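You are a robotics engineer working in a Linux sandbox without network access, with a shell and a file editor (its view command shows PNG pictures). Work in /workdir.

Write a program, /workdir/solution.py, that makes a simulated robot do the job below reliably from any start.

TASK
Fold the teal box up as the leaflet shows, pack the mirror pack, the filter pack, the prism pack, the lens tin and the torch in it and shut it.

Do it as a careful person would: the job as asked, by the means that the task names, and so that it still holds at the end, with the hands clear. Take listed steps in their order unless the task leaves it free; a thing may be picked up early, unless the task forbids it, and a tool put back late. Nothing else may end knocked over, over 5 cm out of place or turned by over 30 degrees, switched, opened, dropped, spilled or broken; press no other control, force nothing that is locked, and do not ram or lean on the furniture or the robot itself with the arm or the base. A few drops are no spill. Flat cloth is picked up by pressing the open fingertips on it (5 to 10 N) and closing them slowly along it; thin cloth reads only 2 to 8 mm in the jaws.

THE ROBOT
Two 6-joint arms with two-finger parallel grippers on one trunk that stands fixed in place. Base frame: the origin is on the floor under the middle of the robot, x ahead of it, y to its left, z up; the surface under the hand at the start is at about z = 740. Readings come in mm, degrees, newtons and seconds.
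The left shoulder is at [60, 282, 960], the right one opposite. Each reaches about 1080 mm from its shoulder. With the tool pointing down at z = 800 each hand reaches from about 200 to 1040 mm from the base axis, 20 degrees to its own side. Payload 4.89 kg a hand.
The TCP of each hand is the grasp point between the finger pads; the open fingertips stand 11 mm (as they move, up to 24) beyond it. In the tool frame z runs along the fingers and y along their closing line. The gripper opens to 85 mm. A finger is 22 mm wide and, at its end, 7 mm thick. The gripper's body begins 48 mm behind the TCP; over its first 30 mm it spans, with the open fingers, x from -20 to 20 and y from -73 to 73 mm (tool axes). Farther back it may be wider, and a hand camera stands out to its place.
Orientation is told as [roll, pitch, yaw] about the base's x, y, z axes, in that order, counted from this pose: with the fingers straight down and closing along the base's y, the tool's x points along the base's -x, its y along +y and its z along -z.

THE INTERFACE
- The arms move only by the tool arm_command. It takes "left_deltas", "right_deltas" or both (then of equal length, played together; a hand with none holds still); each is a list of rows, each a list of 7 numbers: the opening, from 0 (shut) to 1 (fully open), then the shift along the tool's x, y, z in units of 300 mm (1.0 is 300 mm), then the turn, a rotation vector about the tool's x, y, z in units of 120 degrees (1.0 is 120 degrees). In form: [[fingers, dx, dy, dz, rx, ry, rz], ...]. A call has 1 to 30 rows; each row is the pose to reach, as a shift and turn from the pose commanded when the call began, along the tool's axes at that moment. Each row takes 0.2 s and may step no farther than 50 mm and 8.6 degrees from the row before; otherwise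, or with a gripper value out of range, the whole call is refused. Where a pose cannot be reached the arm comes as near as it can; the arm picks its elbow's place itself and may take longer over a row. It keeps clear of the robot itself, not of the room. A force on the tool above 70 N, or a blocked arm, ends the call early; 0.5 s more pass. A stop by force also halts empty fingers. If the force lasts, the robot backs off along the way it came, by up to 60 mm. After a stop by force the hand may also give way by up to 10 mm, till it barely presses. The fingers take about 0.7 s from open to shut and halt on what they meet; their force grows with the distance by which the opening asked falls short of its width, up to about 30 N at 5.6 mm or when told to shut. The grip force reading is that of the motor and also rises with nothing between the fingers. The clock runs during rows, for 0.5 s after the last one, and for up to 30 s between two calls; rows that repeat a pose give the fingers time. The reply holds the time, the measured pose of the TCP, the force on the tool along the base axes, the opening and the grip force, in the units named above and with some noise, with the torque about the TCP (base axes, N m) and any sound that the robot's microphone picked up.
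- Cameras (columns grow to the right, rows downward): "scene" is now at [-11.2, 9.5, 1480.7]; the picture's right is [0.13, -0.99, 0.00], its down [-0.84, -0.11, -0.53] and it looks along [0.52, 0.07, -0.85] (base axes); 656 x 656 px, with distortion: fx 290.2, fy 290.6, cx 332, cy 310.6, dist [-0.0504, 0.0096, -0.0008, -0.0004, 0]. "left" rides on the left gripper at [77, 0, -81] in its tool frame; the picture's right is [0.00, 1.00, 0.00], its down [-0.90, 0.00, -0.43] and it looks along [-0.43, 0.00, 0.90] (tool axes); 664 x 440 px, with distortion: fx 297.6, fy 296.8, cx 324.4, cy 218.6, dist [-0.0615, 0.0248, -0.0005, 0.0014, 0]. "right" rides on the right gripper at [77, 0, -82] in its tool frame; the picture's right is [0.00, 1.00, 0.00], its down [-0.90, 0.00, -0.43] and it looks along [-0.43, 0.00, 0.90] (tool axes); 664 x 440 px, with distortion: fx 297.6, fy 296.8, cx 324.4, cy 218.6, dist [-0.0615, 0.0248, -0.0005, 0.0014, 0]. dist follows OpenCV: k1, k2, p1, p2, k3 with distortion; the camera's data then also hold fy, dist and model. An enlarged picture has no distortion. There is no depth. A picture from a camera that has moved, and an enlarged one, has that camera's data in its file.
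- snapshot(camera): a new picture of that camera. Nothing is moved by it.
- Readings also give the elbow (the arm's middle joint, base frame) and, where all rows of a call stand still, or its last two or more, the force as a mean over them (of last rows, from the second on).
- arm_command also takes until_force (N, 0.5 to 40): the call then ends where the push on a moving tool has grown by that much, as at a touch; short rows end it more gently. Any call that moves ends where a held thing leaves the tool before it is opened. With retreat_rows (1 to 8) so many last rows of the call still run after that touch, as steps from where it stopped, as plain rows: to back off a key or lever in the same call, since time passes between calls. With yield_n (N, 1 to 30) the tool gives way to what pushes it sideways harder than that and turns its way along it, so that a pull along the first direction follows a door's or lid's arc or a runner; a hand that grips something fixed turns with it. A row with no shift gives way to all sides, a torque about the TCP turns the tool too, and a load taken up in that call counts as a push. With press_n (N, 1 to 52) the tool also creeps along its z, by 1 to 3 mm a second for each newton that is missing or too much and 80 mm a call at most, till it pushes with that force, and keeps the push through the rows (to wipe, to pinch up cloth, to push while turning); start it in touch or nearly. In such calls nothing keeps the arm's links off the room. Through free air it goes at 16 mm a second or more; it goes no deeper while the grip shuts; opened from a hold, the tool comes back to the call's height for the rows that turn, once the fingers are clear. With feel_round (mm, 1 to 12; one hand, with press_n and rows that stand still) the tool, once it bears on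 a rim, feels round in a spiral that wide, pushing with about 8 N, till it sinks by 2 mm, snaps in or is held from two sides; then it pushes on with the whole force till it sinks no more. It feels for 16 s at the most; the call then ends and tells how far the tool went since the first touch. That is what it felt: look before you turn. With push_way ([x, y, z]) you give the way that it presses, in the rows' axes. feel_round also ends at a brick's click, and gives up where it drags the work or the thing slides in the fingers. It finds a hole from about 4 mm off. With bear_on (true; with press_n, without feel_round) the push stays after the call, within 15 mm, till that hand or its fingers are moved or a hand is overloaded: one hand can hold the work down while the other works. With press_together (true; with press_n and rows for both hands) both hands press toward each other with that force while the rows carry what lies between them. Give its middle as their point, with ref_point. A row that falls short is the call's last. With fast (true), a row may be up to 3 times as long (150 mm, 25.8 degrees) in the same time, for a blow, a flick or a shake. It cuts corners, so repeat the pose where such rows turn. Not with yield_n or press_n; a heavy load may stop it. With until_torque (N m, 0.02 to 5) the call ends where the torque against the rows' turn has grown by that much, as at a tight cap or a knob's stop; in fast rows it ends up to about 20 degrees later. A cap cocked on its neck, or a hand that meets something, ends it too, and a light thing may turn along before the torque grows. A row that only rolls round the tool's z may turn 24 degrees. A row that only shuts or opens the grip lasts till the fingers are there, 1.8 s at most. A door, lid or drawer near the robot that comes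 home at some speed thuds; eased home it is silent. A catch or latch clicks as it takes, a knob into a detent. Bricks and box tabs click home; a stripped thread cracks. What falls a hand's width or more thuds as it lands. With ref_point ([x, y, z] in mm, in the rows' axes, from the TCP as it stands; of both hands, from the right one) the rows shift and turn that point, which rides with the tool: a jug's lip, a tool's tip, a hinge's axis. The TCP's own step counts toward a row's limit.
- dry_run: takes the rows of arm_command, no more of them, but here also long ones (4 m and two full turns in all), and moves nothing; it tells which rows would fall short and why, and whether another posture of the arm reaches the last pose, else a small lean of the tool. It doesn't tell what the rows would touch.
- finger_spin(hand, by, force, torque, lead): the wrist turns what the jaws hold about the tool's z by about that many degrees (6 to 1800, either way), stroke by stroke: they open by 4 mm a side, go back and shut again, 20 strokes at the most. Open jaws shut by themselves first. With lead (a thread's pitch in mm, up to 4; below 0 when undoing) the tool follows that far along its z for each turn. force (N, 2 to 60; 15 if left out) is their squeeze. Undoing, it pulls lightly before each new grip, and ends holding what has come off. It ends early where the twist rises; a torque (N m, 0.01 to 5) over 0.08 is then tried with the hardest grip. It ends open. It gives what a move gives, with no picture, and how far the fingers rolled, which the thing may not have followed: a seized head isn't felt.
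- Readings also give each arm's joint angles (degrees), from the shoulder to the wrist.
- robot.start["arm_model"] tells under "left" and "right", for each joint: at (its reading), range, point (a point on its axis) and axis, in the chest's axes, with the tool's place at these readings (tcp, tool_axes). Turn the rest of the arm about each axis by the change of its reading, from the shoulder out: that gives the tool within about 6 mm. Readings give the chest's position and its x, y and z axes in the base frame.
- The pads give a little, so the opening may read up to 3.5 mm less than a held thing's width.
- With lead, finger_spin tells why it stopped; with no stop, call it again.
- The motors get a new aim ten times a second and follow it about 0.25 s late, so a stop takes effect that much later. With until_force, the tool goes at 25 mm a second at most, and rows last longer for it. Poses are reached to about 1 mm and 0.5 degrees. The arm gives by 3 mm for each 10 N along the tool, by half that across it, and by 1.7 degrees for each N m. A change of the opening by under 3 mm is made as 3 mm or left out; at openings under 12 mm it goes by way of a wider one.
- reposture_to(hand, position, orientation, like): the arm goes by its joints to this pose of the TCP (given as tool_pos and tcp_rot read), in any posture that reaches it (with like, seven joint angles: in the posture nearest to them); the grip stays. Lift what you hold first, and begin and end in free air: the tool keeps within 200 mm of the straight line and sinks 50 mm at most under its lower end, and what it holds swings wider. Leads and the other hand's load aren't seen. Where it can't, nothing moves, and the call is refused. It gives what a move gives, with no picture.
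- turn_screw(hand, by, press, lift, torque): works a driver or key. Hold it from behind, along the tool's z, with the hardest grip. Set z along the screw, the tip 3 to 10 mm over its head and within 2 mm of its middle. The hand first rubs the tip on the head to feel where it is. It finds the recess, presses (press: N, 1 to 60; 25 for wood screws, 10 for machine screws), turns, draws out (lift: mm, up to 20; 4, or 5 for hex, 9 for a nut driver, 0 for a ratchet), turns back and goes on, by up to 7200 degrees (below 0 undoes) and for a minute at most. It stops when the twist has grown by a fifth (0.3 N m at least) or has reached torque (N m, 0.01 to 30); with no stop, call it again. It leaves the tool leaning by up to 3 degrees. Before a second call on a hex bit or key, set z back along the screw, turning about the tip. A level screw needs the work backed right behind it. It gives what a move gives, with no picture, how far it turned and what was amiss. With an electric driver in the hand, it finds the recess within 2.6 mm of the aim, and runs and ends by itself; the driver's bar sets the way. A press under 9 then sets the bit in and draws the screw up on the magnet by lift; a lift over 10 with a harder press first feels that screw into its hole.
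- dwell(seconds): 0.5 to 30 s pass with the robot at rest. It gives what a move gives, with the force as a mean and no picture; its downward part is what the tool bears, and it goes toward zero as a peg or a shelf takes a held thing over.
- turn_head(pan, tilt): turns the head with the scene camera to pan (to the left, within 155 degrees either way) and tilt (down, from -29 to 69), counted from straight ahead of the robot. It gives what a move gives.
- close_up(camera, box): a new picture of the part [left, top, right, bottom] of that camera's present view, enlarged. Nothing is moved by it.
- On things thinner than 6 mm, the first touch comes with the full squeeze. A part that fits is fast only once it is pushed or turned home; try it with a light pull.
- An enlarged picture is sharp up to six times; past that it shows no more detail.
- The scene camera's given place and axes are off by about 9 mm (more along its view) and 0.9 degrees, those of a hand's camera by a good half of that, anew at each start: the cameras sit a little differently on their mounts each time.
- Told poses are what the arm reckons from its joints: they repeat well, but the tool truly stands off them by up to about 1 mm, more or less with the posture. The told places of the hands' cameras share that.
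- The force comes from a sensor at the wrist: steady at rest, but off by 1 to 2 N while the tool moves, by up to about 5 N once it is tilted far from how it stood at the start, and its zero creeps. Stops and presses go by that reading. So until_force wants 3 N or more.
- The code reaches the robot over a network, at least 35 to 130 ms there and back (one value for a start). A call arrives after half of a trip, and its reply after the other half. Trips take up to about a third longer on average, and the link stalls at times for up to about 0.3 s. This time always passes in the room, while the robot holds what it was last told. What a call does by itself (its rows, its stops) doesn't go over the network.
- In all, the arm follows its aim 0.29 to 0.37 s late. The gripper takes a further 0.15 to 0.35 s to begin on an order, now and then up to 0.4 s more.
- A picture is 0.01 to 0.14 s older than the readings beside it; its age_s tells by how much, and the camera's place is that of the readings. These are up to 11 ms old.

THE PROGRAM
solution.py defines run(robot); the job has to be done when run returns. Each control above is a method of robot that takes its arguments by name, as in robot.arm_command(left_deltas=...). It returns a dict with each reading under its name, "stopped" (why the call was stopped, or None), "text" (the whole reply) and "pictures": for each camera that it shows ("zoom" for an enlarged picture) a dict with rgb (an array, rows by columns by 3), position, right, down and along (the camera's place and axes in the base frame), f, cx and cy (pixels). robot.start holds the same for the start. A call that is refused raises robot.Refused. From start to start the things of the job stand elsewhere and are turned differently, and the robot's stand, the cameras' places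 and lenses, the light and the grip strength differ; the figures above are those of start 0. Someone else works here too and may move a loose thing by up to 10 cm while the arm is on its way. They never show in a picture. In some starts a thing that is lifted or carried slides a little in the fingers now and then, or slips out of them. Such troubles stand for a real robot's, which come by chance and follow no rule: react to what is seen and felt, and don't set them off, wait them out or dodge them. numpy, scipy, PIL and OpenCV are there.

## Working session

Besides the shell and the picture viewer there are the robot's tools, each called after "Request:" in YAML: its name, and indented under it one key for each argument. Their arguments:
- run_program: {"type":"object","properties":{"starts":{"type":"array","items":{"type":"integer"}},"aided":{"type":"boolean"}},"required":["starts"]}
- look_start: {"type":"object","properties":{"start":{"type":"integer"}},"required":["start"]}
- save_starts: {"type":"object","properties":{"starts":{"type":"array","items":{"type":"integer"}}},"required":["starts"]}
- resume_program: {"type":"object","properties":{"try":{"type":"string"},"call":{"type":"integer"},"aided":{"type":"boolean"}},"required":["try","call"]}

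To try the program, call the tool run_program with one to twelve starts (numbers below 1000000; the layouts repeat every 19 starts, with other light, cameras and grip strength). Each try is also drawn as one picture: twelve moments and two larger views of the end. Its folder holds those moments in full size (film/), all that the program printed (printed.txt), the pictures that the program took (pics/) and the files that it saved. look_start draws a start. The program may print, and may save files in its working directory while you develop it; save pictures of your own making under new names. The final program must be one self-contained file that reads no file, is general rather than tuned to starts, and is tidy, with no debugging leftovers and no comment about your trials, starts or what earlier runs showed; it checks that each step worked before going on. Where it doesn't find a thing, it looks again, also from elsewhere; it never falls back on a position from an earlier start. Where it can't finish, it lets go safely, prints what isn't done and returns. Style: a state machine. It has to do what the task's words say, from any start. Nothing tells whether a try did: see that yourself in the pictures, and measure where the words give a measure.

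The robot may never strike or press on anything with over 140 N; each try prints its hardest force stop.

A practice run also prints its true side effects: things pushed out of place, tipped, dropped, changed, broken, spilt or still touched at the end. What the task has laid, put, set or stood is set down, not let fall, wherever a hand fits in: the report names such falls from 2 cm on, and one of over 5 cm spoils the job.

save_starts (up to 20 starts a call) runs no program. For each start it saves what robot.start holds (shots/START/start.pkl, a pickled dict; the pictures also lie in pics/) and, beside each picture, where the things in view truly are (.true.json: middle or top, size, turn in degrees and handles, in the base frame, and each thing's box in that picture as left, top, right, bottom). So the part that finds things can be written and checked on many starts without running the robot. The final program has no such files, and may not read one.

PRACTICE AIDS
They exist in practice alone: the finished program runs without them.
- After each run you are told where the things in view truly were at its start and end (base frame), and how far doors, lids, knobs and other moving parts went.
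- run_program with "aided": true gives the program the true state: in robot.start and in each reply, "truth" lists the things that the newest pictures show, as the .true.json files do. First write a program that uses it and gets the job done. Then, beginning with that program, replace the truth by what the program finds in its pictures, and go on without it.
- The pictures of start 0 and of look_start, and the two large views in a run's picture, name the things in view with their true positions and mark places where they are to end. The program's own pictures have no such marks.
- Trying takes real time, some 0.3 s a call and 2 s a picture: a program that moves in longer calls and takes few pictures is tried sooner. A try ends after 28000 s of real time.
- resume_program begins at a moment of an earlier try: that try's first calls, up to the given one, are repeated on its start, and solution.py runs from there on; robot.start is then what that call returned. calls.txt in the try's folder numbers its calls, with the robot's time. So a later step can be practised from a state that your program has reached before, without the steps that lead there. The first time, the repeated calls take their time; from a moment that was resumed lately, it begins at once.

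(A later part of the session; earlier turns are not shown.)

```bash
cd /workdir && awk '/^== roll_front_wall/{p=1} p{print}' runs/057_start129/log.txt | head -75 | cut -c1-260; cat dev/hook.py
```

```text
== roll_front_wall  #171 445s
    #172 450s L 34.5,30.6,67.9 F -1.3,-0.2,-1.2 g0/16 | fw=52 wt=32 iw=16 @520,290
    #173 452s R -131.2,-31.0,170.6 F 0.6,-1.3,-1.2 g85/0 | fw=52 wt=32 iw=16 @520,290
    #174 456s L 34.9,30.7,7.6 F -1.2,0.3,0.6 g0/10 | fw=52 wt=32 iw=16 @520,290 !! stopped in row 17 (left hand): the force on the tool changed by as much as was asked; the commanded pose now lies on the row's lin
    #175 458s L 34.9,30.7,7.1 F -9.5,-2.2,33.9 g0/10 | fw=52 wt=32 iw=16 @520,290
  CONFIRM #176 458s cpu0.1 x=519.9(-0.1) y=287.6(-2.4) heading=1.4(+0.4) agree 7.5   
    #177 460s l 35.0,30.8,7.1 F -9.6,-2.8,35.8 g0/10 | R -175.3,-10.6,71.8 F 0.1,-0.2,-1.1 g60/0 | fw=52 wt=32 iw=16 @520,290
    #178 462s l 35.2,30.8,7.1 F -9.3,-2.2,34.0 g0/10 | R -92.7,-10.8,68.4 F -1.1,0.3,-0.6 g55/0 | fw=89 wt=41 iw=20 @521,290
    #179 464s l 35.3,30.8,7.1 F -8.5,-2.1,33.9 g0/10 | R -84.2,-10.5,53.4 F -0.5,0.7,2.4 g55/0 | fw=91 wt=55 iw=28 @521,290
    #180 466s l 35.3,30.9,7.1 F -8.5,-1.7,33.5 g0/11 | R -81.9,-10.3,42.9 F 1.0,-2.8,5.4 g57/1 | fw=91 wt=56 iw=45 @521,290
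    #181 467s l 35.4,30.9,7.1 F -8.4,-2.1,33.7 g0/10 | R -78.8,-10.2,40.6 F 0.5,-0.3,3.2 g45/1 | fw=91 wt=64 iw=45 @521,290
    #182 468s l 35.4,30.9,7.1 F -8.1,-1.8,33.5 g0/10 | R -78.0,-10.1,34.6 F 0.5,0.4,3.3 g36/1 | fw=90 wt=78 iw=46 @521,290
    #183 470s l 35.4,30.7,7.1 F -7.8,-1.9,33.6 g0/10 | R -77.6,-10.3,22.2 F 1.0,-0.0,2.1 g33/1 | fw=90 wt=96 iw=44 @521,290
    #184 472s l 35.4,30.7,7.1 F -7.9,-1.9,33.6 g0/10 | R -79.0,-9.6,16.1 F 2.2,0.6,2.9 g28/1 | fw=90 wt=97 iw=53 @521,290
    #185 473s l 35.4,30.8,7.1 F -8.0,-2.0,33.9 g0/10 | R -81.1,-9.8,13.6 F 4.9,1.8,2.8 g25/2 | fw=89 wt=98 iw=60 @521,290
    #186 474s l 35.4,30.8,7.1 F -8.1,-1.9,33.9 g0/10 | R -81.1,-9.8,13.7 F 9.8,0.9,2.5 g23/9 | fw=89 wt=96 iw=63 @521,290
    #187 476s l 35.4,30.8,7.1 F -8.4,-1.8,34.1 g0/10 | R -81.9,-9.8,13.8 F 14.4,2.3,2.3 g21/16 | fw=89 wt=90 iw=72 @521,290
    #188 477s l 35.4,30.8,7.1 F -8.8,-1.9,34.2 g0/10 | R -82.5,-9.8,14.0 F 14.7,1.7,4.0 g20/17 | fw=89 wt=86 iw=78 @521,290
    #189 479s l 35.3,30.7,7.1 F -9.2,-1.8,34.4 g0/10 | R -83.5,-9.8,14.4 F 17.7,2.9,3.2 g18/14 | fw=89 wt=81 iw=85 @521,290
    #190 482s l 35.1,30.7,7.1 F -9.6,-1.7,34.4 g0/10 | R -87.0,-9.4,14.7 F 13.8,-0.1,6.2 g11/11 | fw=90 wt=70 iw=108 @520,290
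    #191 483s l 35.0,30.7,7.1 F -9.1,-1.7,33.8 g0/10 | R -86.9,-9.4,14.7 F 4.8,-0.9,7.9 g11/11 | fw=90 wt=70 iw=109 @520,290
    #192 486s l 35.2,30.8,7.1 F -8.7,-1.6,33.8 g0/10 | R -86.9,-9.1,14.6 F 0.5,-0.3,-1.3 g34/0 | fw=90 wt=70 iw=109 @520,290
    #193 487s l 35.2,30.8,7.1 F -8.7,-1.7,33.9 g0/10 | R -90.3,-10.8,86.4 F 0.2,-0.5,-2.0 g34/0 | fw=90 wt=70 iw=109 @521,290
    #194 489s l 35.3,30.8,7.1 F -8.6,-1.7,33.8 g0/10 | R -86.8,-9.8,79.9 F 0.0,0.3,-1.1 g0/16 | fw=90 wt=70 iw=109 @521,290
    #195 490s l 35.3,30.8,7.0 F -8.5,-1.7,33.9 g0/10 | R -86.9,-10.2,62.0 F 0.3,0.3,-0.9 g0/16 | fw=90 wt=70 iw=109 @521,290
    #196 493s l 35.5,30.9,7.0 F -5.8,-1.4,34.4 g0/10 | R -86.3,-9.7,52.3 F -3.2,-6.7,27.8 g0/16 | fw=90 wt=70 iw=108 @521,290
    #197 495s l 35.6,30.9,7.0 F -7.1,-2.3,36.2 g0/10 | R -86.6,-10.0,79.8 F 0.4,-0.6,-1.6 g0/16 | fw=90 wt=70 iw=108 @521,290
    #198 496s l 35.6,31.0,7.0 F -7.2,-2.4,36.1 g0/10 | R -85.2,-48.1,79.6 F 0.2,0.1,-1.2 g0/17 | fw=90 wt=70 iw=108 @521,290
    #199 497s l 35.6,31.0,7.0 F -7.2,-2.5,36.0 g0/10 | R -85.1,-47.7,62.1 F 0.1,-0.0,-1.0 g0/16 | fw=90 wt=70 iw=108 @521,290
    #200 501s l 35.7,31.0,7.0 F -5.4,-1.3,34.2 g0/10 | R -84.6,-47.9,52.2 F -4.4,-7.3,28.8 g0/11 | fw=90 wt=70 iw=108 @521,290
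    #201 503s l 35.8,31.1,7.0 F -6.8,-2.0,36.2 g0/10 | R -85.4,-48.0,79.8 F 0.2,0.2,-1.9 g0/16 | fw=90 wt=70 iw=108 @521,290
    #202 504s l 35.8,31.1,7.0 F -6.6,-1.3,35.9 g0/10 | R -84.1,-10.1,79.7 F -0.2,-0.6,-1.2 g0/16 | fw=90 wt=70 iw=108 @521,290
    #203 505s l 35.8,31.1,7.0 F -6.6,-1.7,36.4 g0/10 | R -84.2,-9.6,62.0 F 0.2,-0.2,-1.4 g0/16 | fw=90 wt=70 iw=108 @521,290
    #204 509s l 35.9,31.1,7.0 F -5.0,-1.2,34.2 g0/10 | R -83.5,-9.5,52.4 F -3.3,-6.7,27.2 g0/17 | fw=90 wt=70 iw=108 @521,290
    #205 510s l 36.0,31.2,7.0 F -6.0,-1.5,35.9 g0/10 | R -83.3,-10.0,79.5 F -0.4,-0.6,-1.3 g0/16 | fw=90 wt=70 iw=108 @521,290
    #206 512s l 36.0,31.2,7.0 F -5.8,-1.6,35.9 g0/10 | R -83.2,-10.0,130.1 F -0.1,-0.4,-1.2 g0/17 | fw=90 wt=70 iw=108 @521,290
    #207 514s l 36.1,31.4,7.2 F -5.7,-1.5,35.5 g0/10 | R -87.4,-347.4,190.0 F 0.2,0.1,-1.1 g85/0 | fw=90 wt=70 iw=108 @521,290
    #208 517s L 34.6,30.4,226.4 F -1.3,0.6,-2.4 g0/16 | fw=90 wt=70 iw=107 @521,290
    #209 519s L 131.0,24.4,240.2 F -0.4,0.3,-1.5 g85/0 | wt=70 @521,290
    #211 523s L 23.0,-0.1,240.3 F -0.2,1.3,-0.2 g85/0 | fw=90 wt=70 iw=107 @521,290
  INSPECT #212 523s cpu0.2 x=520.6(-0.4) y=291.1(+1.1) heading=0.6(+0.6) fw=88.6(-1.1) wt=88.2(+18.3) iw=90.0(-17.4) agree 91.7,90.3 OFF wt,iw  
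== slide_box ((440.0, 290.0),) #212 523s
    #213 525s L 40.0,87.2,78.8 F -0.2,0.2,-0.4 g32/0 |  @521,290
  CONFIRM #214 525s cpu0.1 x=520.6(-0.4) y=291.1(+1.1) heading=0.6(+0.6) agree 80.9   
    #215 526s L 39.9,87.0,57.5 F 0.1,0.5,-0.5 g31/0 |  @521,290
    #216 529s L 40.3,87.2,17.6 F -0.3,0.4,-0.8 g31/0 |  @521,290
    #217 530s L 40.6,86.1,17.6 F -0.1,0.2,-0.6 g3/15 |  @521,291
    #218 534s L 40.1,86.3,18.2 F 0.3,0.7,-0.7 g3/16 |  @441,290
    #219 535s L 40.1,86.3,18.3 F -0.3,0.4,-0.7 g32/0 |  @440,290
    #220 538s R 1.2,-349.1,189.9 F 0.3,-0.1,-1.1 g85/0 |  @440,290
    #221 540s L 40.0,86.6,240.2 F -0.3,0.9,-0.8 g32/0 |  @440,290
    #222 544s L 130.9,24.8,240.3 F -0.5,0.5,-0.9 g85/0 |  @440,290
    #224 547s L 22.9,-0.1,240.2 F -0.1,1.0,-0.7 g85/0 |  @440,290
  INSPECT #225 547s cpu0.2 x=439.6(-0.4) y=290.8(+0.8) heading=0.3(+0.3) wt=88.2(+18.2) iw=90.0(-16.8) agree 88.1,91.4 OFF wt,iw  
== lift_lid  #225 547s
    #226 550s L 335.0,-0.1,156.5 F -0.9,0.4,-0.6 g85/0 | bw=-0 lid=0 flap=0 @440,290
    #227 553s R -28.0,-29.5,67.4 F 0.4,-0.5,-1.2 g0/16 |  @440,290
    #228 557s R -27.8,-29.5,7.6 F 0.1,-0.5,0.0 g0/10 | bw=0 @440,290 !! stopped in row 17 (right hand): the force on the tool changed by as much as was asked; the commanded pose now lies on the row's li
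    #229 559s R -27.9,-29.6,7.3 F -4.5,-6.3,31.0 g0/10 | bw=0 @440,290
  CONFIRM #230 559s cpu0.1 x=439.6(-0.4) y=290.8(+0.8) heading=0.3(+0.3) agree 95.8   
    #231 561s L 371.5,-0.5,-1.2 F -0.2,0.2,-0.2 g85/0 | r -27.8,-29.5,7.3 F -5.9,-7.6,35.7 g0/10 | flap=0 @440,290
    #232 562s L 371.2,-0.4,-12.8 F 0.2,0.8,1.5 g85/0 | r -27.8,-29.4,7.3 F -4.9,-6.8,35.5 g0/10 | flap=0 @440,290 !! stopped in row 5 (left hand): the force on the tool changed by as much as was asked; the commanded pose now lies on the row's line
    #233 564s L 372.8,-0.8,-12.2 F 0.6,0.8,1.6 g85/0 | r -27.7,-29.3,7.3 F -4.9,-6.9,35.1 g0/10 | flap=0 @440,290
    #234 565s L 367.5,-0.9,-11.6 F 6.8,1.5,-0.9 g85/0 | r -27.7,-29.2,7.3 F -5.1,-6.4,35.0 g0/11 | flap=0 @440,291
    #235 566s L 367.5,-0.9,-11.6 F 6.8,1.7,-0.9 g85/0 | r -27.7,-29.2,7.3 F -5.2,-6.5,35.4 g0/10 | flap=0 @440,291
    #236 568s L 367.1,0.3,-8.9 F 7.7,3.2,-0.4 g85/0 | r -27.7,-29.1,7.3 F -5.4,-6.1,35.4 g0/10 | flap=0 @440,291
    #237 571s L 366.8,-0.9,-8.8 F 7.3,-0.6,-0.5 g85/0 | r -27.8,-29.1,7.4 F -3.5,-4.3,34.2 g0/10 | flap=0 @440,291
    #238 573s L 364.0,-0.5,-12.1 F 9.9,-0.3,-0.5 g85/0 | r -27.9,-29.0,7.4 F -4.1,-3.8,34.8 g0/10 | flap=0 @440,291
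    #239 578s L 263.7,-0.5,143.7 F 0.7,0.6,-0.4 g85/0 | r -27.9,-28.8,7.1 F -3.4,-3.3,34.2 g0/10 | lid=50 flap=3 @440,291
    #240 579s L 251.0,-0.0,148.6 F 0.8,-0.1,-0.3 g85/0 | r -27.8,-28.8,7.1 F -3.9,-3.4,34.4 g0/10 | lid=54 flap=3 @440,291
    #241 590s r -27.6,-28.5,7.1 F -3.0,-2.4,34.4 g0/10 | lid=54 flap=3 @440,291
    #242 593s L 376.4,-0.5,136.9 F 0.1,0.6,-1.5 g85/0 | r -27.5,-28.5,7.1 F -2.0,-2.2,33.8 g0/10 | flap=1 @440,291
    #243 596s L 12.4,279.9,189.6 F -0.1,0.1,-0.7 g85/0 | r -27.4,-28.5,7.1 F -3.0,-4.1,34.5 g0/10 | bw=0 @440,291
    #244 598s R -27.5,-29.9,111.1 F 0.3,-0.6,-1.3 g0/16 |  @440,291
    #245 601s R -1.1,-350.9,189.5 F 0.3,-0.3,-1.4 g85/0 |  @440,291

# ================= DEV HOOK (not part of the final program) =================
import builtins, pickle, time, traceback
_LOG=open('log.txt','w')
def print(*a): _LOG.write(' '.join(str(x) for x in a)+'\n'); _LOG.flush()
OVERRIDE=__OVERRIDE__; VERBOSE=True; RESUME=__RESUME__
_KEYS=('t:','left_','right_','chest','head pan','left joints allow','right joints allow')
_REN={'left lid wing':'left wing','right lid wing':'right wing','lid flap':'flap'}
_AB=lambda n:''.join(w[0] for w in n.split()) if ' ' in n else n
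_fm=lambda v:','.join(f'{x:.1f}' for x in v)
class _Spy:
    def __init__(s,r): s._r=r; s.start=r.start; s.Refused=r.Refused; s.n=RESUME['call'] if RESUME else 0; s.T={}; s.things={}; s.job=None; s.t=0; s.take(r.start)
    def take(s,r):
        s.t=r.get('t',s.t); s.fresh={}
        for t in r.get('truth') or []:
            n=t['name']; s.things[n]=t
            if n=='teal box': s.T.update(x=t['centre'][0],y=t['centre'][1],heading=wrap(t['yaw']+90))
            elif 'now' in t: k=_REN.get(n[9:],n[9:]); s.T[k]=s.fresh[k]=t['now']
    def __getattr__(s,name):
        def call(**kw):
            r=getattr(s._r,name)(**kw); s.n+=1; s.take(r)
            for p in r.get('pictures',{}).values(): p['n']=s.n
            x=' / '.join(l for l in r['text'].split('\n') if l.strip() and not l.startswith(_KEYS))
            if name in('arm_command','dwell') and s.job and s.job.box:
                b=s.job.box; o=f'    #{s.n} {s.t:.0f}s'
                for h in HANDS:
                    F=vec(*r[h+'_wrist_force'])
                    if h+'_deltas' in kw or np.linalg.norm(F)>3:
                        R=Rotation.from_euler('xyz',r[h+'_tcp_rot'],degrees=True).as_matrix()@DOWN
                        o+=f" {h[0].upper() if h+'_deltas' in kw else h[0]} {_fm(b.to_box(r[h+'_tool_pos']+TIP*R[:,2]))} F {_fm(F@b.axes)} g{r[h+'_opening']:.0f}/{r[h+'_finger_force']:.0f} |"
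                o+=' '+' '.join(f'{_AB(k)}={s.fresh[k]:.0f}' for k in s.job.expected if k in s.fresh)
                o+=f" @{s.T.get('x',0):.0f},{s.T.get('y',0):.0f}"
                print(o+(' !! '+x[:130] if x else ''))
            elif name=='dry_run': print(f'    #{s.n} dry_run',x[:300])
            return r
        return call
_DATA=[]
def _pack(views): return [(v.camera,{k:x for k,x in v.picture.items() if k!='rgb'}) for v in views]
def _truth(job): return Box({**job.box,**job.robot.T})
def _diff(job,keys):
    T=job.robot.T
    return ' '.join(f"{_AB(k)}={job.box[k]:.1f}"+(f"({job.box[k]-T[k]:+.1f})" if k in T else '') for k in keys)
_seen=[]
_view=Job.view
def view(job,camera):
    v=_view(job,camera); _seen.append(v); return v
Job.view=view
def _record(job,kind,before,expected):
    _DATA.append(dict(kind=kind,before=dict(before or {}),expected=expected,after=dict(job.box or {}),truth=dict(job.robot.T),things=dict(job.robot.things),views=_pack(_seen),mounts=dict(job.mounts),call=job.robot.n,
        packed=set(job.packed),poses={h:tuple(p) for h,p in job.arms.pose.items()}))
    pickle.dump(_DATA,open('data.pkl','wb'))
def _wrap(name):
    f=getattr(Job,name)
    def g(job,*a):
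        before,expected=job.box,dict(job.expected); _seen.clear(); t0=time.process_time()
        try: return f(job,*a)
        except Trouble as e:
            if not (OVERRIDE and job.robot.T and name in('inspect','confirm')): raise
            print('  OVERRIDDEN',e); job.box=_truth(job) if name=='inspect' else job.box; job.expected={} if name=='inspect' else job.expected
        finally:
            _record(job,name,before,expected)
            if job.box:
                T=job.robot.T; off=[k for k in job.box if k in T and abs(job.box[k]-T[k])>(2 if k in PLACE else 6 if k in('front wall','wall top','inner wall') or 'ear' in k else 4)]
                keys=PLACE+[k for k in HINGES if k in expected and name=='inspect' or k in off and name=='inspect']
                print(f'  {name.upper()} #{job.robot.n} {job.robot.t:.0f}s cpu{time.process_time()-t0:.1f}',_diff(job,keys),'agree',_fm([100*agreement([v],job.box).mean() for v in _seen if v.camera!='scene']),
                      'OFF '+','.join(map(_AB,off)) if off and name=='inspect' else '',sorted(k[:4] for k in job.packed) if job.packed and name=='inspect' else '',list(job.astray) or '')
                if name=='find_blank': print('  mounts',{h:_fm(m) for h,m in job.mounts.items()})
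                if OVERRIDE and name=='inspect': job.box=job.box.changed({k:T[k] for k in off})
    g.__name__=name; setattr(Job,name,g)
for _n in ('inspect','confirm','find_blank'): _wrap(_n)
RULES[State.FIND_BLANK]=RULES[State.FIND_BLANK]._replace(action=Job.find_blank)
_find_good=find_good; _JOB=[]
def find_good(view,good,near,reach):
    r=_find_good(view,good,near,reach); n=[k for k in GOODS if GOODS[k].spot==good.spot][0]; t=_JOB[0].robot.things.get(n) if _JOB else None
    if reach!=75 or r and np.abs(r.middle-near).max()<80: print(('    # ' if reach==75 else '')+f"  GOOD {n} pic{view.picture.get('n')} reach {reach}:",r and (_fm(r.middle),r.heading and round(float(r.heading),1),'' if r.good==GOODS[n] else 'SIDE'),'truth',t and (t['centre'],t['yaw']))
    return r
_attempt=attempt
def attempt(job,action,*a):
    if action.__name__!='inspect': print(f'== {action.__name__} {a or ""} #{job.robot.n} {job.robot.t:.0f}s')
    return _attempt(job,action,*a)
_init=Job.__init__
def init(job,robot):
    _init(job,robot); robot.job=job; _JOB.append(job)
    if RESUME:
        job.box=Box(RESUME['box']); job.mounts={h:np.array(m) for h,m in RESUME['mounts'].items()}; job.packed=set(RESUME['packed'])
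        job.table_views=[job.view('left')]
        for st in [s for s in State if s.name!=RESUME['state']] if RESUME['only'] else list(State)[:[s.name for s in State].index(RESUME['state'])]: RULES[st]=RULES[st]._replace(is_done=lambda job:True)
Job.__init__=init
_run=run
def run(robot):
    try: _run(_Spy(robot))
    except Exception: print(traceback.format_exc())
    L=open('log.txt').read().splitlines()
    builtins.print(' '.join(l.split()[1] for l in L if l.startswith('== '))[:0],L[-1][:200])
```

```bash
cd /workdir && for s in 127 132 124 126; do echo "--- $s"; awk '/^== roll_front_wall/{p=1} p{print}' runs/057_start$s/log.txt | sed -n 7,30p | sed -e 's/l [-0-9.,]* F [-0-9.,]* g[0-9/]* | //' | cut -c1-150; done
```

```text
--- 127
    #178 450s R -173.5,-11.1,68.0 F 0.6,-1.3,0.5 g60/0 | fw=52 wt=36 iw=12 @520,289
    #179 453s R -91.6,-10.4,66.3 F -0.7,-0.7,0.3 g55/0 | fw=91 wt=46 iw=15 @520,289
    #180 455s R -82.3,-10.4,51.0 F -0.5,-1.8,2.7 g56/1 | fw=91 wt=62 iw=23 @520,289
    #181 456s R -81.6,-10.2,39.8 F 1.1,-1.8,4.6 g56/1 | fw=91 wt=73 iw=31 @521,289
    #182 458s R -77.2,-10.1,38.3 F -0.2,-0.9,3.6 g44/1 | fw=90 wt=82 iw=29 @521,289
    #183 460s R -76.4,-10.0,31.7 F 0.9,-0.5,3.7 g36/1 | fw=90 wt=96 iw=27 @521,289
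    #184 461s R -76.3,-10.0,20.8 F 2.6,1.8,4.3 g33/1 | fw=90 wt=98 iw=41 @521,289
    #185 463s R -77.9,-9.8,13.2 F 1.9,-0.6,4.6 g28/1 | fw=90 wt=98 iw=53 @521,289
    #186 464s R -79.9,-10.1,11.2 F 4.0,-0.4,3.7 g25/6 | fw=90 wt=97 iw=60 @521,289
    #187 466s R -81.4,-10.3,11.4 F 6.2,0.3,4.2 g23/18 | fw=89 wt=93 iw=67 @521,289
    #188 468s R -83.8,-10.1,12.4 F 4.8,-2.1,5.1 g18/19 | fw=89 wt=79 iw=88 @521,289
    #189 469s R -87.7,-10.0,12.9 F 0.3,-1.4,8.9 g9/19 | fw=90 wt=71 iw=109 @521,289
    #190 470s R -87.7,-10.0,12.9 F 0.3,-0.8,9.5 g9/19 | fw=90 wt=71 iw=109 @521,289
    #191 473s R -87.6,-10.3,12.8 F 0.4,0.3,0.3 g34/0 | fw=90 wt=76 iw=102 @521,289
    #192 474s R -88.4,-10.4,84.3 F 1.1,-0.3,-0.6 g34/0 | fw=90 wt=77 iw=102 @521,289
    #193 476s R -88.1,-10.5,79.2 F 1.0,-0.1,-0.5 g0/29 | fw=90 wt=77 iw=102 @521,289
    #194 476s R -88.2,-10.5,60.8 F 0.9,-0.0,0.3 g0/28 | fw=90 wt=78 iw=102 @521,289
    #195 480s R -86.4,-10.2,50.5 F -1.4,-5.7,25.7 g0/30 | fw=90 wt=89 iw=90 @521,289 !! heard: click, click
    #196 482s R -87.9,-10.6,78.7 F 0.3,-0.3,-0.5 g0/29 | fw=89 wt=89 iw=90 @521,289
    #197 483s R -86.0,-48.6,78.7 F 0.6,-0.2,0.0 g0/29 | fw=89 wt=89 iw=90 @521,289
    #198 484s R -85.7,-48.6,61.4 F 0.5,0.2,0.0 g0/28 | fw=89 wt=89 iw=90 @521,289
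    #199 488s R -85.2,-48.3,50.2 F -3.0,-5.9,28.1 g0/30 | fw=91 wt=92 iw=87 @521,289
    #200 489s R -85.9,-48.2,78.8 F -0.1,-0.8,0.2 g0/28 | fw=89 wt=92 iw=87 @521,289
    #201 490s R -85.1,-10.1,78.7 F 0.6,-1.0,-0.3 g0/29 | fw=89 wt=92 iw=87 @521,289
--- 132
    #184 478s R -172.1,-10.0,70.4 F -0.3,0.2,0.4 g60/0 | fw=52 wt=35 iw=13 @522,289
    #185 481s R -91.8,-9.5,66.7 F -1.5,1.1,2.0 g55/0 | fw=90 wt=45 iw=16 @522,289
    #186 482s R -83.5,-9.4,51.8 F -1.5,0.1,3.8 g55/0 | fw=91 wt=60 iw=24 @522,289
    #187 484s R -82.3,-9.6,41.0 F 0.1,1.0,5.4 g56/1 | fw=91 wt=69 iw=33 @522,289
    #188 486s R -78.7,-9.7,39.0 F -0.9,-0.1,4.1 g45/1 | fw=91 wt=78 iw=32 @522,289
    #189 487s R -77.5,-9.8,33.1 F -0.5,0.3,4.6 g35/0 | fw=91 wt=92 iw=31 @522,289
    #190 488s R -77.1,-9.2,21.4 F 1.1,0.6,5.0 g32/1 | fw=91 wt=98 iw=40 @522,289
    #191 490s R -79.1,-9.8,14.2 F 1.1,0.4,4.8 g27/1 | fw=90 wt=98 iw=53 @522,289
    #192 491s R -80.7,-9.5,12.0 F 4.2,1.2,5.8 g24/3 | fw=90 wt=97 iw=60 @522,289
    #193 493s R -81.5,-9.5,12.3 F 6.4,2.1,5.0 g22/15 | fw=89 wt=94 iw=66 @522,289
    #194 495s R -82.7,-9.4,12.6 F 8.6,-0.4,5.3 g21/19 | fw=89 wt=89 iw=74 @522,289
    #195 496s R -84.3,-9.3,12.9 F 9.5,-0.4,7.0 g18/18 | fw=89 wt=79 iw=89 @522,289
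    #196 498s R -85.0,-9.2,12.9 F 11.6,-0.6,7.4 g16/15 | fw=89 wt=76 iw=94 @522,289
    #197 500s R -88.3,-9.1,12.8 F 10.8,2.7,6.7 g10/14 | fw=90 wt=72 iw=108 @522,289
    #198 502s R -88.2,-9.1,12.7 F 2.0,-0.7,8.6 g10/14 | fw=90 wt=73 iw=108 @522,289
    #199 503s R -88.0,-8.8,12.4 F -0.1,0.3,0.1 g35/0 | fw=90 wt=77 iw=102 @522,289
    #200 505s R -89.4,-9.9,84.5 F -0.4,0.3,-0.2 g35/0 | fw=90 wt=77 iw=102 @522,289
    #201 506s R -87.9,-10.0,79.8 F 0.0,0.0,0.8 g0/20 | fw=90 wt=78 iw=101 @522,289
    #202 507s R -87.9,-9.5,61.5 F -0.4,-0.2,0.4 g0/20 | fw=90 wt=78 iw=101 @522,289
    #203 511s R -87.1,-9.6,50.3 F -1.7,-7.3,24.7 g0/14 | fw=90 wt=89 iw=90 @522,289 !! heard: click, click
    #204 513s R -87.9,-9.6,79.4 F -0.2,0.1,-0.2 g0/19 | fw=89 wt=89 iw=90 @522,289
    #205 514s R -85.9,-47.7,78.7 F -0.4,0.7,0.1 g0/19 | fw=89 wt=89 iw=90 @522,289
    #206 515s R -86.4,-47.1,60.6 F 0.0,0.1,0.5 g0/20 | fw=89 wt=89 iw=90 @522,289
    #207 519s R -85.0,-46.8,49.9 F -1.5,-4.9,26.6 g0/14 | fw=90 wt=93 iw=86 @522,290
--- 124
    #178 451s R -168.9,-10.9,74.6 F 0.5,-0.6,-0.3 g60/0 | fw=50 wt=45 iw=2 @522,292
    #179 454s R -90.4,-10.9,66.0 F -0.7,-0.4,0.9 g55/0 | fw=87 wt=61 iw=4 @522,292
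    #180 456s R -81.5,-10.7,50.5 F -0.2,-1.0,2.5 g55/0 | fw=91 wt=77 iw=8 @522,292
    #181 458s R -81.1,-10.6,38.9 F 0.1,0.4,3.6 g56/0 | fw=91 wt=92 iw=10 @522,292
    #182 459s R -76.4,-10.7,38.4 F 0.0,0.4,3.2 g45/1 | fw=89 wt=97 iw=11 @523,292
    #183 460s R -75.6,-10.6,33.3 F 1.1,-1.3,6.2 g35/1 | fw=89 wt=98 iw=23 @523,292
    #184 462s R -75.4,-11.2,20.3 F 1.8,-0.0,4.5 g33/0 | fw=90 wt=98 iw=43 @523,292
    #185 463s R -77.2,-10.7,13.1 F 2.4,-0.2,3.7 g28/1 | fw=90 wt=98 iw=54 @523,292
    #186 465s R -78.6,-10.7,10.5 F 5.2,0.5,3.4 g25/3 | fw=89 wt=97 iw=60 @523,292
    #187 466s R -79.0,-10.7,10.6 F 11.0,-0.1,3.4 g24/13 | fw=89 wt=96 iw=63 @523,292
    #188 468s R -81.4,-10.5,11.4 F 9.9,-0.1,3.7 g19/17 | fw=89 wt=81 iw=85 @523,292
    #189 470s R -82.4,-10.6,11.3 F 10.9,1.3,5.7 g16/21 | fw=89 wt=76 iw=93 @522,292
    #190 472s R -86.1,-10.7,10.9 F 7.0,0.9,5.9 g10/9 | fw=90 wt=73 iw=107 @522,292
    #191 473s R -86.1,-10.7,10.9 F 4.0,1.7,5.2 g10/9 | fw=90 wt=74 iw=106 @522,292
    #192 475s R -86.1,-11.0,10.7 F 0.9,-0.2,-0.2 g34/0 | fw=90 wt=78 iw=101 @522,292
    #193 477s R -87.0,-10.4,83.5 F 0.7,-0.3,-0.4 g34/0 | fw=90 wt=79 iw=100 @523,292
    #194 478s R -86.4,-10.6,79.0 F 0.1,-0.1,-0.3 g0/19 | fw=90 wt=79 iw=100 @523,292
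    #195 479s R -86.8,-10.6,61.1 F 0.3,-0.2,-0.3 g0/19 | fw=90 wt=79 iw=100 @523,292
    #196 482s R -84.5,-10.7,50.3 F -0.2,-7.4,25.9 g0/13 | fw=90 wt=89 iw=90 @523,292 !! heard: click, click
    #197 484s R -86.3,-11.0,79.1 F 0.7,-0.6,-0.5 g0/19 | fw=89 wt=90 iw=90 @523,292
    #198 485s R -85.0,-48.8,78.8 F -0.1,-0.1,-0.5 g0/18 | fw=89 wt=90 iw=90 @523,293
    #199 486s R -85.2,-49.0,60.9 F 0.1,-0.8,0.1 g0/18 | fw=89 wt=90 iw=90 @523,293
    #200 490s R -83.7,-48.2,50.4 F -2.5,-6.1,27.0 g0/13 | fw=91 wt=92 iw=88 @523,293
    #201 491s R -84.8,-49.0,79.0 F 0.4,-0.3,-1.2 g0/19 | fw=89 wt=92 iw=88 @523,293
--- 126
    #178 449s R -189.4,-9.8,66.5 F -0.3,0.0,0.0 g60/0 | fw=37 wt=49 iw=1 @519,289
    #179 453s R -92.4,-10.1,65.5 F -1.3,0.3,0.5 g55/0 | fw=79 wt=72 iw=4 @519,289
    #180 454s R -83.4,-10.0,49.9 F -0.0,-0.2,2.4 g55/0 | fw=84 wt=85 iw=9 @519,289
    #181 456s R -83.3,-9.6,39.0 F 0.6,0.1,6.3 g56/2 | fw=84 wt=93 iw=15 @519,289
    #182 458s R -78.4,-9.7,38.5 F 0.0,0.2,5.8 g45/1 | fw=84 wt=91 iw=21 @519,289
    #183 459s R -77.9,-9.7,31.6 F 0.7,0.5,4.9 g35/1 | fw=87 wt=90 iw=37 @519,289
    #184 460s R -77.4,-9.9,18.9 F 1.8,0.7,3.7 g33/1 | fw=88 wt=97 iw=45 @519,289
    #185 462s R -79.6,-10.0,11.6 F 2.3,0.7,3.0 g28/2 | fw=89 wt=97 iw=57 @519,289
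    #186 463s R -80.4,-10.0,9.4 F 5.5,-0.8,3.6 g24/6 | fw=89 wt=96 iw=63 @519,289
    #187 465s R -82.6,-9.7,10.2 F 8.3,-0.5,3.1 g21/9 | fw=89 wt=85 iw=80 @519,289
    #188 467s R -85.2,-9.8,10.9 F 8.1,-2.0,4.9 g15/6 | fw=89 wt=73 iw=99 @519,289
    #189 469s R -87.7,-9.4,10.7 F 5.8,0.2,6.6 g9/18 | fw=90 wt=71 iw=109 @519,289
    #190 470s R -87.7,-9.4,10.7 F 6.2,0.1,5.5 g9/17 | fw=90 wt=72 iw=108 @519,289
    #191 472s R -88.0,-9.0,10.5 F 0.2,-0.5,-0.3 g34/0 | fw=90 wt=77 iw=102 @519,289
    #192 473s R -89.1,-9.4,82.7 F -0.0,-0.7,-1.2 g34/0 | fw=90 wt=78 iw=101 @519,289
    #193 475s R -86.5,-10.3,80.1 F -0.2,-0.3,-0.5 g0/25 | fw=90 wt=78 iw=101 @519,289
    #194 476s R -86.9,-10.8,62.2 F 0.2,-0.1,-0.7 g0/24 | fw=90 wt=78 iw=101 @519,289
    #195 479s R -85.5,-10.4,50.2 F -0.1,-3.8,23.5 g0/21 | fw=90 wt=89 iw=90 @519,289 !! heard: click, click
    #196 481s R -86.7,-9.9,80.2 F -0.0,-0.3,-0.9 g0/25 | fw=89 wt=89 iw=90 @520,289
    #197 482s R -85.3,-48.5,80.0 F -0.1,0.3,-0.3 g0/26 | fw=89 wt=89 iw=90 @520,289
    #198 483s R -84.5,-48.5,62.4 F -0.1,-0.2,-0.2 g0/25 | fw=89 wt=89 iw=90 @520,289
    #199 486s R -83.8,-48.2,49.9 F -0.1,-4.6,23.2 g0/21 | fw=90 wt=92 iw=87 @520,289
    #200 488s R -85.3,-48.1,79.8 F 0.1,-0.6,-1.2 g0/25 | fw=89 wt=92 iw=87 @520,289
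    #201 489s R -83.8,-10.9,79.8 F 0.2,-0.2,-0.5 g0/25 | fw=89 wt=92 iw=87 @520,289
```

```bash
cd /workdir && for s in 129 124; do echo "--- $s"; awk '/^== fold_ears/{p=1} /^== roll_front_wall/{p=0} p{print}' runs/057_start$s/log.txt | tail -62 | sed -e 's/ [lr] [-0-9.,]* F [-0-9.,]* g[0-9/]* |//' | cut -c1-170; done
```

```text
--- 129
    #109 270s R -77.9,-349.6,188.6 F 0.4,0.4,-0.3 g85/0 | rs=87 rfe=80 rbe=86 @517,288
    #110 272s L 0.5,30.0,230.3 F -1.8,-0.4,-1.9 g0/16 | rs=87 rfe=80 rbe=86 @517,288
    #111 274s L 80.0,24.7,239.7 F -0.8,0.9,-0.8 g85/0 | rs=87 rfe=80 rbe=86 @517,288
    #113 278s L -79.7,0.5,240.1 F 0.1,0.1,-0.9 g85/0 | rs=87 rfe=80 rbe=86 @517,288
  INSPECT #114 278s cpu0.7 x=516.5(-0.5) y=289.0(+1.0) heading=0.5(+0.5) rs=87.5(+0.2) rfe=79.9(-0.0) rbe=88.0(+1.7) agree 89.6,91.6   
== fold_ears  #114 278s
    #115 282s L 0.8,129.7,169.3 F -0.4,0.7,-0.1 g85/0 | ls=87 lfe=-13 lbe=-13 @517,288
    #116 286s R 0.2,-30.0,67.0 F 0.3,-0.1,-0.2 g0/15 | ls=87 lfe=-13 lbe=-13 @517,288
    #117 290s R 0.0,-30.1,6.9 F 0.2,0.3,0.9 g0/10 | ls=87 lbe=-13 @517,288 !! stopped in row 17 (right hand): the force on the tool changed by as much as was asked; the c
    #118 291s R -0.0,-30.3,6.3 F -5.0,-4.2,22.9 g0/10 | ls=87 lbe=-13 @517,288
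  CONFIRM #119 291s cpu0.1 x=516.5(-0.5) y=289.0(+1.0) heading=0.5(+0.5) agree 80.2   
    #120 296s L -112.0,123.2,14.6 F 0.4,0.6,0.2 g0/16 | ls=87 lfe=-13 @518,289
    #121 297s L -111.8,123.3,15.0 F 0.6,0.3,0.0 g0/16 | ls=87 lfe=-13 @518,289
    #122 302s L -70.0,45.9,15.4 F -0.6,-0.5,0.1 g0/15 | ls=89 lfe=129 @518,289
    #123 303s L -65.4,48.3,15.2 F -0.5,0.0,0.2 g0/16 | ls=88 lfe=135 @518,289
    #124 314s ls=87 lfe=135 @518,289
    #125 316s L -122.2,56.8,15.1 F 0.6,0.5,-0.3 g0/16 | ls=86 lfe=80 @518,289
    #126 318s L -121.4,57.2,74.7 F 0.0,0.7,-0.1 g0/16 | ls=86 lfe=80 @518,289
    #127 322s L 112.7,124.0,13.8 F -0.6,1.5,0.1 g0/15 | ls=86 lfe=80 lbe=-13 @518,289
    #128 326s L 67.4,47.9,13.9 F 0.8,0.2,0.1 g0/16 | ls=88 lfe=80 lbe=138 @518,289
    #129 328s L 61.6,51.9,15.0 F 0.9,0.1,-0.2 g0/10 | ls=86 lfe=80 lbe=145 @518,289
    #130 338s ls=86 lfe=80 lbe=145 @518,289
    #131 340s L 122.5,56.7,13.7 F -0.6,0.8,-0.6 g0/15 | ls=86 lbe=86 @518,289
    #132 342s L 122.3,57.4,89.6 F -0.2,0.9,-0.5 g0/15 | ls=86 lfe=80 lbe=86 @518,289
    #133 347s L 35.9,97.0,89.4 F 0.0,0.5,-0.4 g85/0 | ls=86 lfe=80 lbe=86 @518,289
    #134 350s L 1.1,112.5,23.8 F -0.1,1.1,0.1 g85/0 | ls=86 lfe=80 lbe=86 @518,289
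    #135 352s L 0.7,97.8,26.4 F -0.1,1.5,-1.0 g85/0 | ls=92 lfe=80 lbe=86 @518,289 !! stopped in row 6 (left hand): the force on the tool changed by as much as was asked;
    #136 356s ls=92 lfe=80 lbe=86 @518,289
    #137 358s L 1.2,113.6,94.0 F -0.2,0.4,-0.3 g85/0 | ls=88 lfe=80 lbe=86 @518,289
    #138 359s L 1.2,113.9,109.1 F 0.4,0.9,-0.4 g85/0 | ls=88 lfe=80 lbe=86 @518,289
    #139 363s L -62.8,282.2,189.1 F -0.2,0.6,-0.3 g85/0 | ls=88 lfe=80 lbe=86 @518,289
    #140 365s R -0.4,-30.5,115.8 F 1.2,-0.2,-0.7 g0/15 | ls=88 lfe=80 lbe=86 @518,289
    #141 367s R -78.8,-349.1,189.9 F 0.3,0.3,-1.0 g85/0 | ls=88 lfe=80 lbe=86 @518,289
    #142 370s L -63.0,282.5,238.2 F -0.1,0.5,-0.5 g85/0 | ls=88 lfe=80 lbe=86 @518,289
    #143 373s L 79.9,25.9,239.0 F -0.4,1.4,-0.3 g85/0 | ls=88 lfe=80 lbe=86 @518,289
    #145 377s L -78.9,1.2,239.6 F -0.2,1.1,-0.2 g85/0 | ls=88 lfe=80 lbe=86 @518,289
  INSPECT #146 377s cpu0.4 x=517.6(-0.4) y=289.8(+0.8) heading=0.6(+0.6) ls=86.6(-1.0) lfe=79.3(-0.6) lbe=89.7(+3.2) agree 88.1,89.2   
== raise_front_wall  #146 377s
    #147 382s L 35.9,30.3,67.1 F -1.9,0.1,-1.2 g0/11 | fw=0 wt=0 @518,289
    #148 385s R -212.2,0.0,117.2 F 0.4,-0.2,-0.7 g85/0 | fw=0 wt=0 iw=-0 @518,289
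    #149 389s L 35.4,30.0,7.9 F -1.9,0.6,-0.2 g0/10 | fw=0 wt=0 iw=-0 @518,289 !! stopped in row 17 (left hand): the force on the tool changed by as much as was asked; th
    #150 390s L 35.4,30.0,7.2 F -9.1,-1.8,30.2 g0/10 | fw=0 wt=0 iw=-0 @518,289
  CONFIRM #151 390s cpu0.1 x=517.6(-0.4) y=289.8(+0.8) heading=0.6(+0.6) agree 89.4   
    #152 392s R -213.7,0.5,-0.5 F 0.2,-0.2,-0.6 g85/0 | fw=0 wt=0 iw=-0 @518,289
    #153 394s R -213.1,-0.4,-13.0 F -0.0,-0.4,-0.5 g85/0 | fw=0 wt=0 iw=-0 @518,289 !! stopped in row 5 (right hand): the force on the tool changed by as much as was aske
    #154 395s R -214.8,0.5,-12.4 F -0.1,0.6,1.0 g85/1 | fw=0 wt=0 iw=-0 @518,289
    #155 397s R -208.7,0.6,-12.7 F -5.3,0.4,2.3 g85/0 | fw=-0 wt=0 iw=-0 @518,289
    #156 398s R -208.4,0.5,-12.8 F -6.0,-0.2,2.5 g85/0 | fw=-0 wt=0 iw=-0 @519,289
    #157 400s R -207.8,-0.9,-10.3 F -5.3,-1.1,-1.0 g85/1 | fw=2 wt=1 iw=1 @519,289
    #158 402s R -206.7,-0.1,-10.6 F -2.6,1.5,-0.9 g85/0 | fw=2 wt=1 iw=1 @520,289
    #159 405s R -203.7,0.0,-13.0 F -4.2,-0.5,-1.0 g85/0 | fw=2 wt=1 iw=1 @520,289
    #160 410s R -159.9,0.3,62.4 F -3.8,-1.5,1.2 g85/0 | fw=39 wt=16 iw=14 @520,289
    #161 412s R -103.6,0.0,75.2 F -1.5,-1.3,0.1 g85/1 | fw=81 wt=10 iw=7 @520,289
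    #162 416s R -58.1,0.5,41.5 F -2.1,-1.4,6.0 g86/0 | fw=91 wt=55 iw=34 @520,289
    #163 427s r -57.8,0.6,41.1 F -1.2,-0.5,5.0 g85/0 | fw=91 wt=57 iw=32 @520,290
    #164 432s R -166.7,0.2,105.8 F 0.1,0.2,-2.0 g85/0 | fw=52 wt=32 iw=16 @520,290
    #165 433s R -166.8,-0.2,129.0 F 0.3,-0.4,-1.7 g85/0 | fw=52 wt=32 iw=16 @520,290
    #166 436s R -78.8,-348.8,188.2 F 0.2,0.1,-1.5 g85/0 | fw=52 wt=32 @520,290
    #167 439s L 36.1,30.9,227.9 F -1.5,0.2,-2.2 g0/11 | wt=32 iw=16 @520,290
    #168 441s L 116.2,24.9,240.0 F -0.8,1.1,-0.4 g85/0 | iw=16 @520,290
    #170 445s L -7.0,0.4,240.3 F 0.5,1.5,-0.2 g85/0 | fw=52 wt=32 iw=16 @520,290
  INSPECT #171 445s cpu0.5 x=519.9(-0.1) y=287.6(-2.4) heading=1.4(+0.4) fw=44.0(-7.8) wt=35.1(+3.3) iw=22.0(+5.7) agree 83.4,69.8 OFF y,fw  
--- 124
    #110 264s R -82.6,-349.6,190.9 F -0.0,-0.2,-0.6 g85/0 | rs=87 rfe=80 rbe=88 @520,291
    #111 266s L -0.1,29.6,230.1 F 0.7,-0.1,-1.3 g0/17 | rs=87 rfe=80 rbe=88 @520,291
    #112 268s L 79.8,25.1,240.0 F 0.5,-0.2,-0.4 g85/0 | rs=87 rfe=80 rbe=88 @520,291
    #114 272s L -79.6,0.4,239.9 F 0.6,-0.0,0.0 g85/0 | rs=87 rfe=80 rbe=88 @520,291
  INSPECT #115 272s cpu0.4 x=517.2(-2.8) y=290.5(-0.5) heading=0.8(-0.2) rs=87.0(+0.2) rfe=81.0(+0.9) rbe=90.1(+2.2) agree 93.8,92.6 OFF x  
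== fold_ears  #115 272s
    #116 276s L 0.1,130.6,170.0 F 0.1,0.2,-0.1 g85/0 | ls=88 lfe=-15 lbe=-15 @520,291
    #117 279s R -0.7,-30.1,68.8 F -0.4,-0.3,-0.4 g0/19 | ls=88 lfe=-15 lbe=-15 @520,291
    #118 284s R -0.6,-30.2,6.8 F -0.5,-0.5,0.9 g0/13 | ls=88 lfe=-15 @520,291 !! stopped in row 17 (right hand): the force on the tool changed by as much as was asked; th
    #119 285s R -0.7,-29.9,6.2 F -5.8,-5.1,23.3 g0/13 | ls=88 lfe=-15 @520,291
  CONFIRM #120 285s cpu0.1 x=517.2(-2.8) y=290.5(-0.5) heading=0.8(-0.2) agree 81.3   
    #121 290s L -112.4,123.8,16.0 F 0.2,-0.0,0.1 g0/18 | ls=88 lfe=-15 @520,291
    #122 291s L -112.3,123.8,16.0 F -0.1,-0.5,-0.2 g0/18 | ls=88 lfe=-15 @520,291
    #123 296s L -70.2,46.9,15.3 F -1.1,-0.2,0.0 g0/18 | ls=89 lfe=128 @520,291
    #124 296s L -66.2,49.4,15.7 F -0.7,-0.7,0.3 g0/17 | ls=88 lfe=134 @520,291
    #125 307s ls=88 lfe=133 @520,291
    #126 309s L -122.7,57.1,16.1 F 0.3,-0.2,-0.6 g0/17 | ls=86 lfe=79 @520,291
    #127 311s L -122.8,58.0,76.1 F 0.3,-0.2,-1.0 g0/18 | ls=86 lfe=79 @520,291
    #128 314s L 111.3,124.7,15.5 F 0.1,-0.5,-0.2 g0/18 | ls=86 lfe=79 lbe=-15 @520,291
    #129 319s L 66.6,49.8,15.9 F 0.8,-0.2,-0.8 g0/18 | ls=88 lfe=79 lbe=140 @520,291
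    #130 320s L 60.9,53.6,15.6 F 1.0,-0.6,-0.1 g0/17 | ls=86 lfe=79 lbe=148 @520,291
    #131 330s ls=86 lfe=79 lbe=148 @520,291
    #132 333s L 121.5,58.2,14.8 F 0.3,-0.2,-0.5 g0/18 | ls=86 lbe=88 @521,291
    #133 336s L 122.3,58.2,90.1 F 0.2,-0.1,-0.7 g0/18 | ls=86 lfe=79 lbe=88 @521,292
    #134 341s L 35.3,98.1,90.0 F 0.5,0.3,0.1 g85/0 | ls=86 lfe=79 lbe=88 @521,292
    #135 344s L 0.4,113.5,25.1 F 0.6,0.2,-0.2 g85/0 | ls=86 lfe=79 lbe=88 @521,292
    #136 346s L 0.5,98.8,27.7 F 1.1,1.4,-1.1 g85/0 | ls=92 lfe=79 lbe=88 @521,292 !! stopped in row 6 (left hand): the force on the tool changed by as much as was asked; 
    #137 349s ls=92 lfe=79 lbe=88 @521,292
    #138 351s L 0.3,113.2,95.1 F 0.6,-0.1,-1.0 g85/0 | ls=88 lfe=79 lbe=88 @521,292
    #139 352s L 0.4,113.5,110.2 F 0.5,0.3,-0.3 g85/0 | ls=88 lfe=79 lbe=88 @521,292
    #140 356s L -63.5,280.9,189.6 F 0.6,-0.2,-0.9 g85/0 | ls=88 lfe=79 lbe=88 @521,292
    #141 358s R -1.2,-30.1,115.9 F -0.5,-0.3,-1.0 g0/18 | ls=88 lfe=79 lbe=88 @520,291
    #142 360s R -80.9,-349.8,190.4 F 0.4,0.2,-0.6 g85/0 | ls=88 lfe=79 lbe=88 @520,291
    #143 362s L -63.2,280.7,238.9 F 0.2,-0.5,-0.7 g85/0 | ls=88 lfe=79 lbe=88 @520,291
    #144 366s L 80.4,26.1,240.9 F 0.4,0.1,-0.4 g85/0 | ls=88 lfe=79 lbe=88 @520,291
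    #146 370s L -79.7,1.1,240.3 F 1.4,0.1,-0.3 g85/0 | ls=88 lfe=79 @520,291
  INSPECT #147 370s cpu0.2 x=518.3(-1.7) y=291.3(+0.3) heading=0.8(-0.2) ls=87.8(-0.3) lfe=79.9(+0.9) lbe=90.4(+2.5) agree 90.8,92.0   
== raise_front_wall  #147 370s
    #148 374s L 35.1,30.4,68.0 F 1.5,-0.0,-0.7 g0/18 | fw=0 wt=-0 @520,291
    #149 377s R -212.2,-0.5,117.5 F 0.2,-0.6,-0.6 g85/0 | fw=0 wt=-0 iw=-0 @520,291
    #150 381s L 35.3,30.5,7.5 F 2.1,0.2,0.3 g0/13 | fw=0 wt=-0 iw=-0 @520,291 !! stopped in row 17 (left hand): the force on the tool changed by as much as was asked; the
    #151 383s L 35.6,30.5,6.7 F -4.8,-2.1,27.5 g0/13 | fw=0 wt=-0 iw=-0 @520,291
  CONFIRM #152 383s cpu0.1 x=518.3(-1.7) y=291.3(+0.3) heading=0.8(-0.2) agree 92.3   
    #153 384s R -213.2,-0.9,0.2 F 0.3,-0.2,-0.1 g85/0 | fw=0 wt=-0 iw=-0 @521,291
    #154 386s R -213.8,-1.3,-13.1 F 0.3,-0.7,-0.4 g85/0 | fw=0 wt=-0 iw=-0 @521,291 !! stopped in row 5 (right hand): the force on the tool changed by as much as was aske
    #155 387s R -214.8,-0.9,-12.7 F 1.2,-0.3,0.5 g85/0 | fw=0 wt=-0 iw=-0 @521,291
    #156 389s R -207.7,-0.9,-12.9 F -3.1,-1.0,2.6 g85/0 | fw=-0 wt=-0 iw=-0 @521,292
    #157 390s R -207.3,-1.1,-12.5 F -5.7,0.1,1.2 g85/0 | fw=0 wt=-0 iw=-0 @521,292
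    #158 392s R -207.0,-2.3,-10.3 F -4.4,-1.3,-0.3 g85/0 | fw=2 wt=1 iw=1 @521,292
    #159 394s R -206.2,-1.3,-10.2 F -2.5,1.1,-0.8 g85/0 | fw=2 wt=1 iw=1 @521,292
    #160 397s R -203.2,-1.0,-13.2 F -3.8,-1.4,0.3 g85/0 | fw=2 wt=1 iw=1 @522,292
    #161 401s R -160.1,-0.5,62.1 F -2.8,-0.6,0.5 g85/0 | fw=29 wt=30 iw=14 @522,292
    #162 404s R -104.0,-0.5,77.0 F -1.6,0.3,2.4 g85/0 | fw=58 wt=45 iw=14 @522,292
    #163 408s R -57.3,-0.3,39.7 F 0.1,-0.7,2.9 g85/0 | fw=89 wt=77 iw=13 @522,292
    #164 418s fw=89 wt=79 iw=11 @522,292
    #165 423s R -167.5,-0.4,106.1 F 0.4,-0.6,-0.7 g85/0 | fw=50 wt=46 iw=2 @522,292
    #166 424s R -167.0,-0.7,129.6 F 0.8,-0.5,-0.4 g85/0 | fw=50 wt=46 iw=2 @522,292
    #167 428s R -82.1,-350.5,189.7 F -0.3,-0.5,0.1 g85/0 | fw=50 wt=46 @522,292
    #168 430s L 35.4,31.3,228.8 F 2.1,0.1,-1.0 g0/18 | wt=46 iw=2 @522,292
    #169 432s L 116.2,24.2,240.1 F 0.3,-0.4,-0.8 g85/0 | iw=2 @522,292
    #171 436s L -6.5,-0.3,239.6 F 0.5,-0.0,-0.5 g85/0 | fw=50 wt=46 iw=2 @522,292
  INSPECT #172 436s cpu0.2 x=519.8(-2.2) y=291.5(-0.5) heading=1.0(-0.0) fw=51.4(+1.0) wt=32.3(-13.2) iw=15.5(+14.0) agree 84.9,90.5 OFF x,wt,iw  
```

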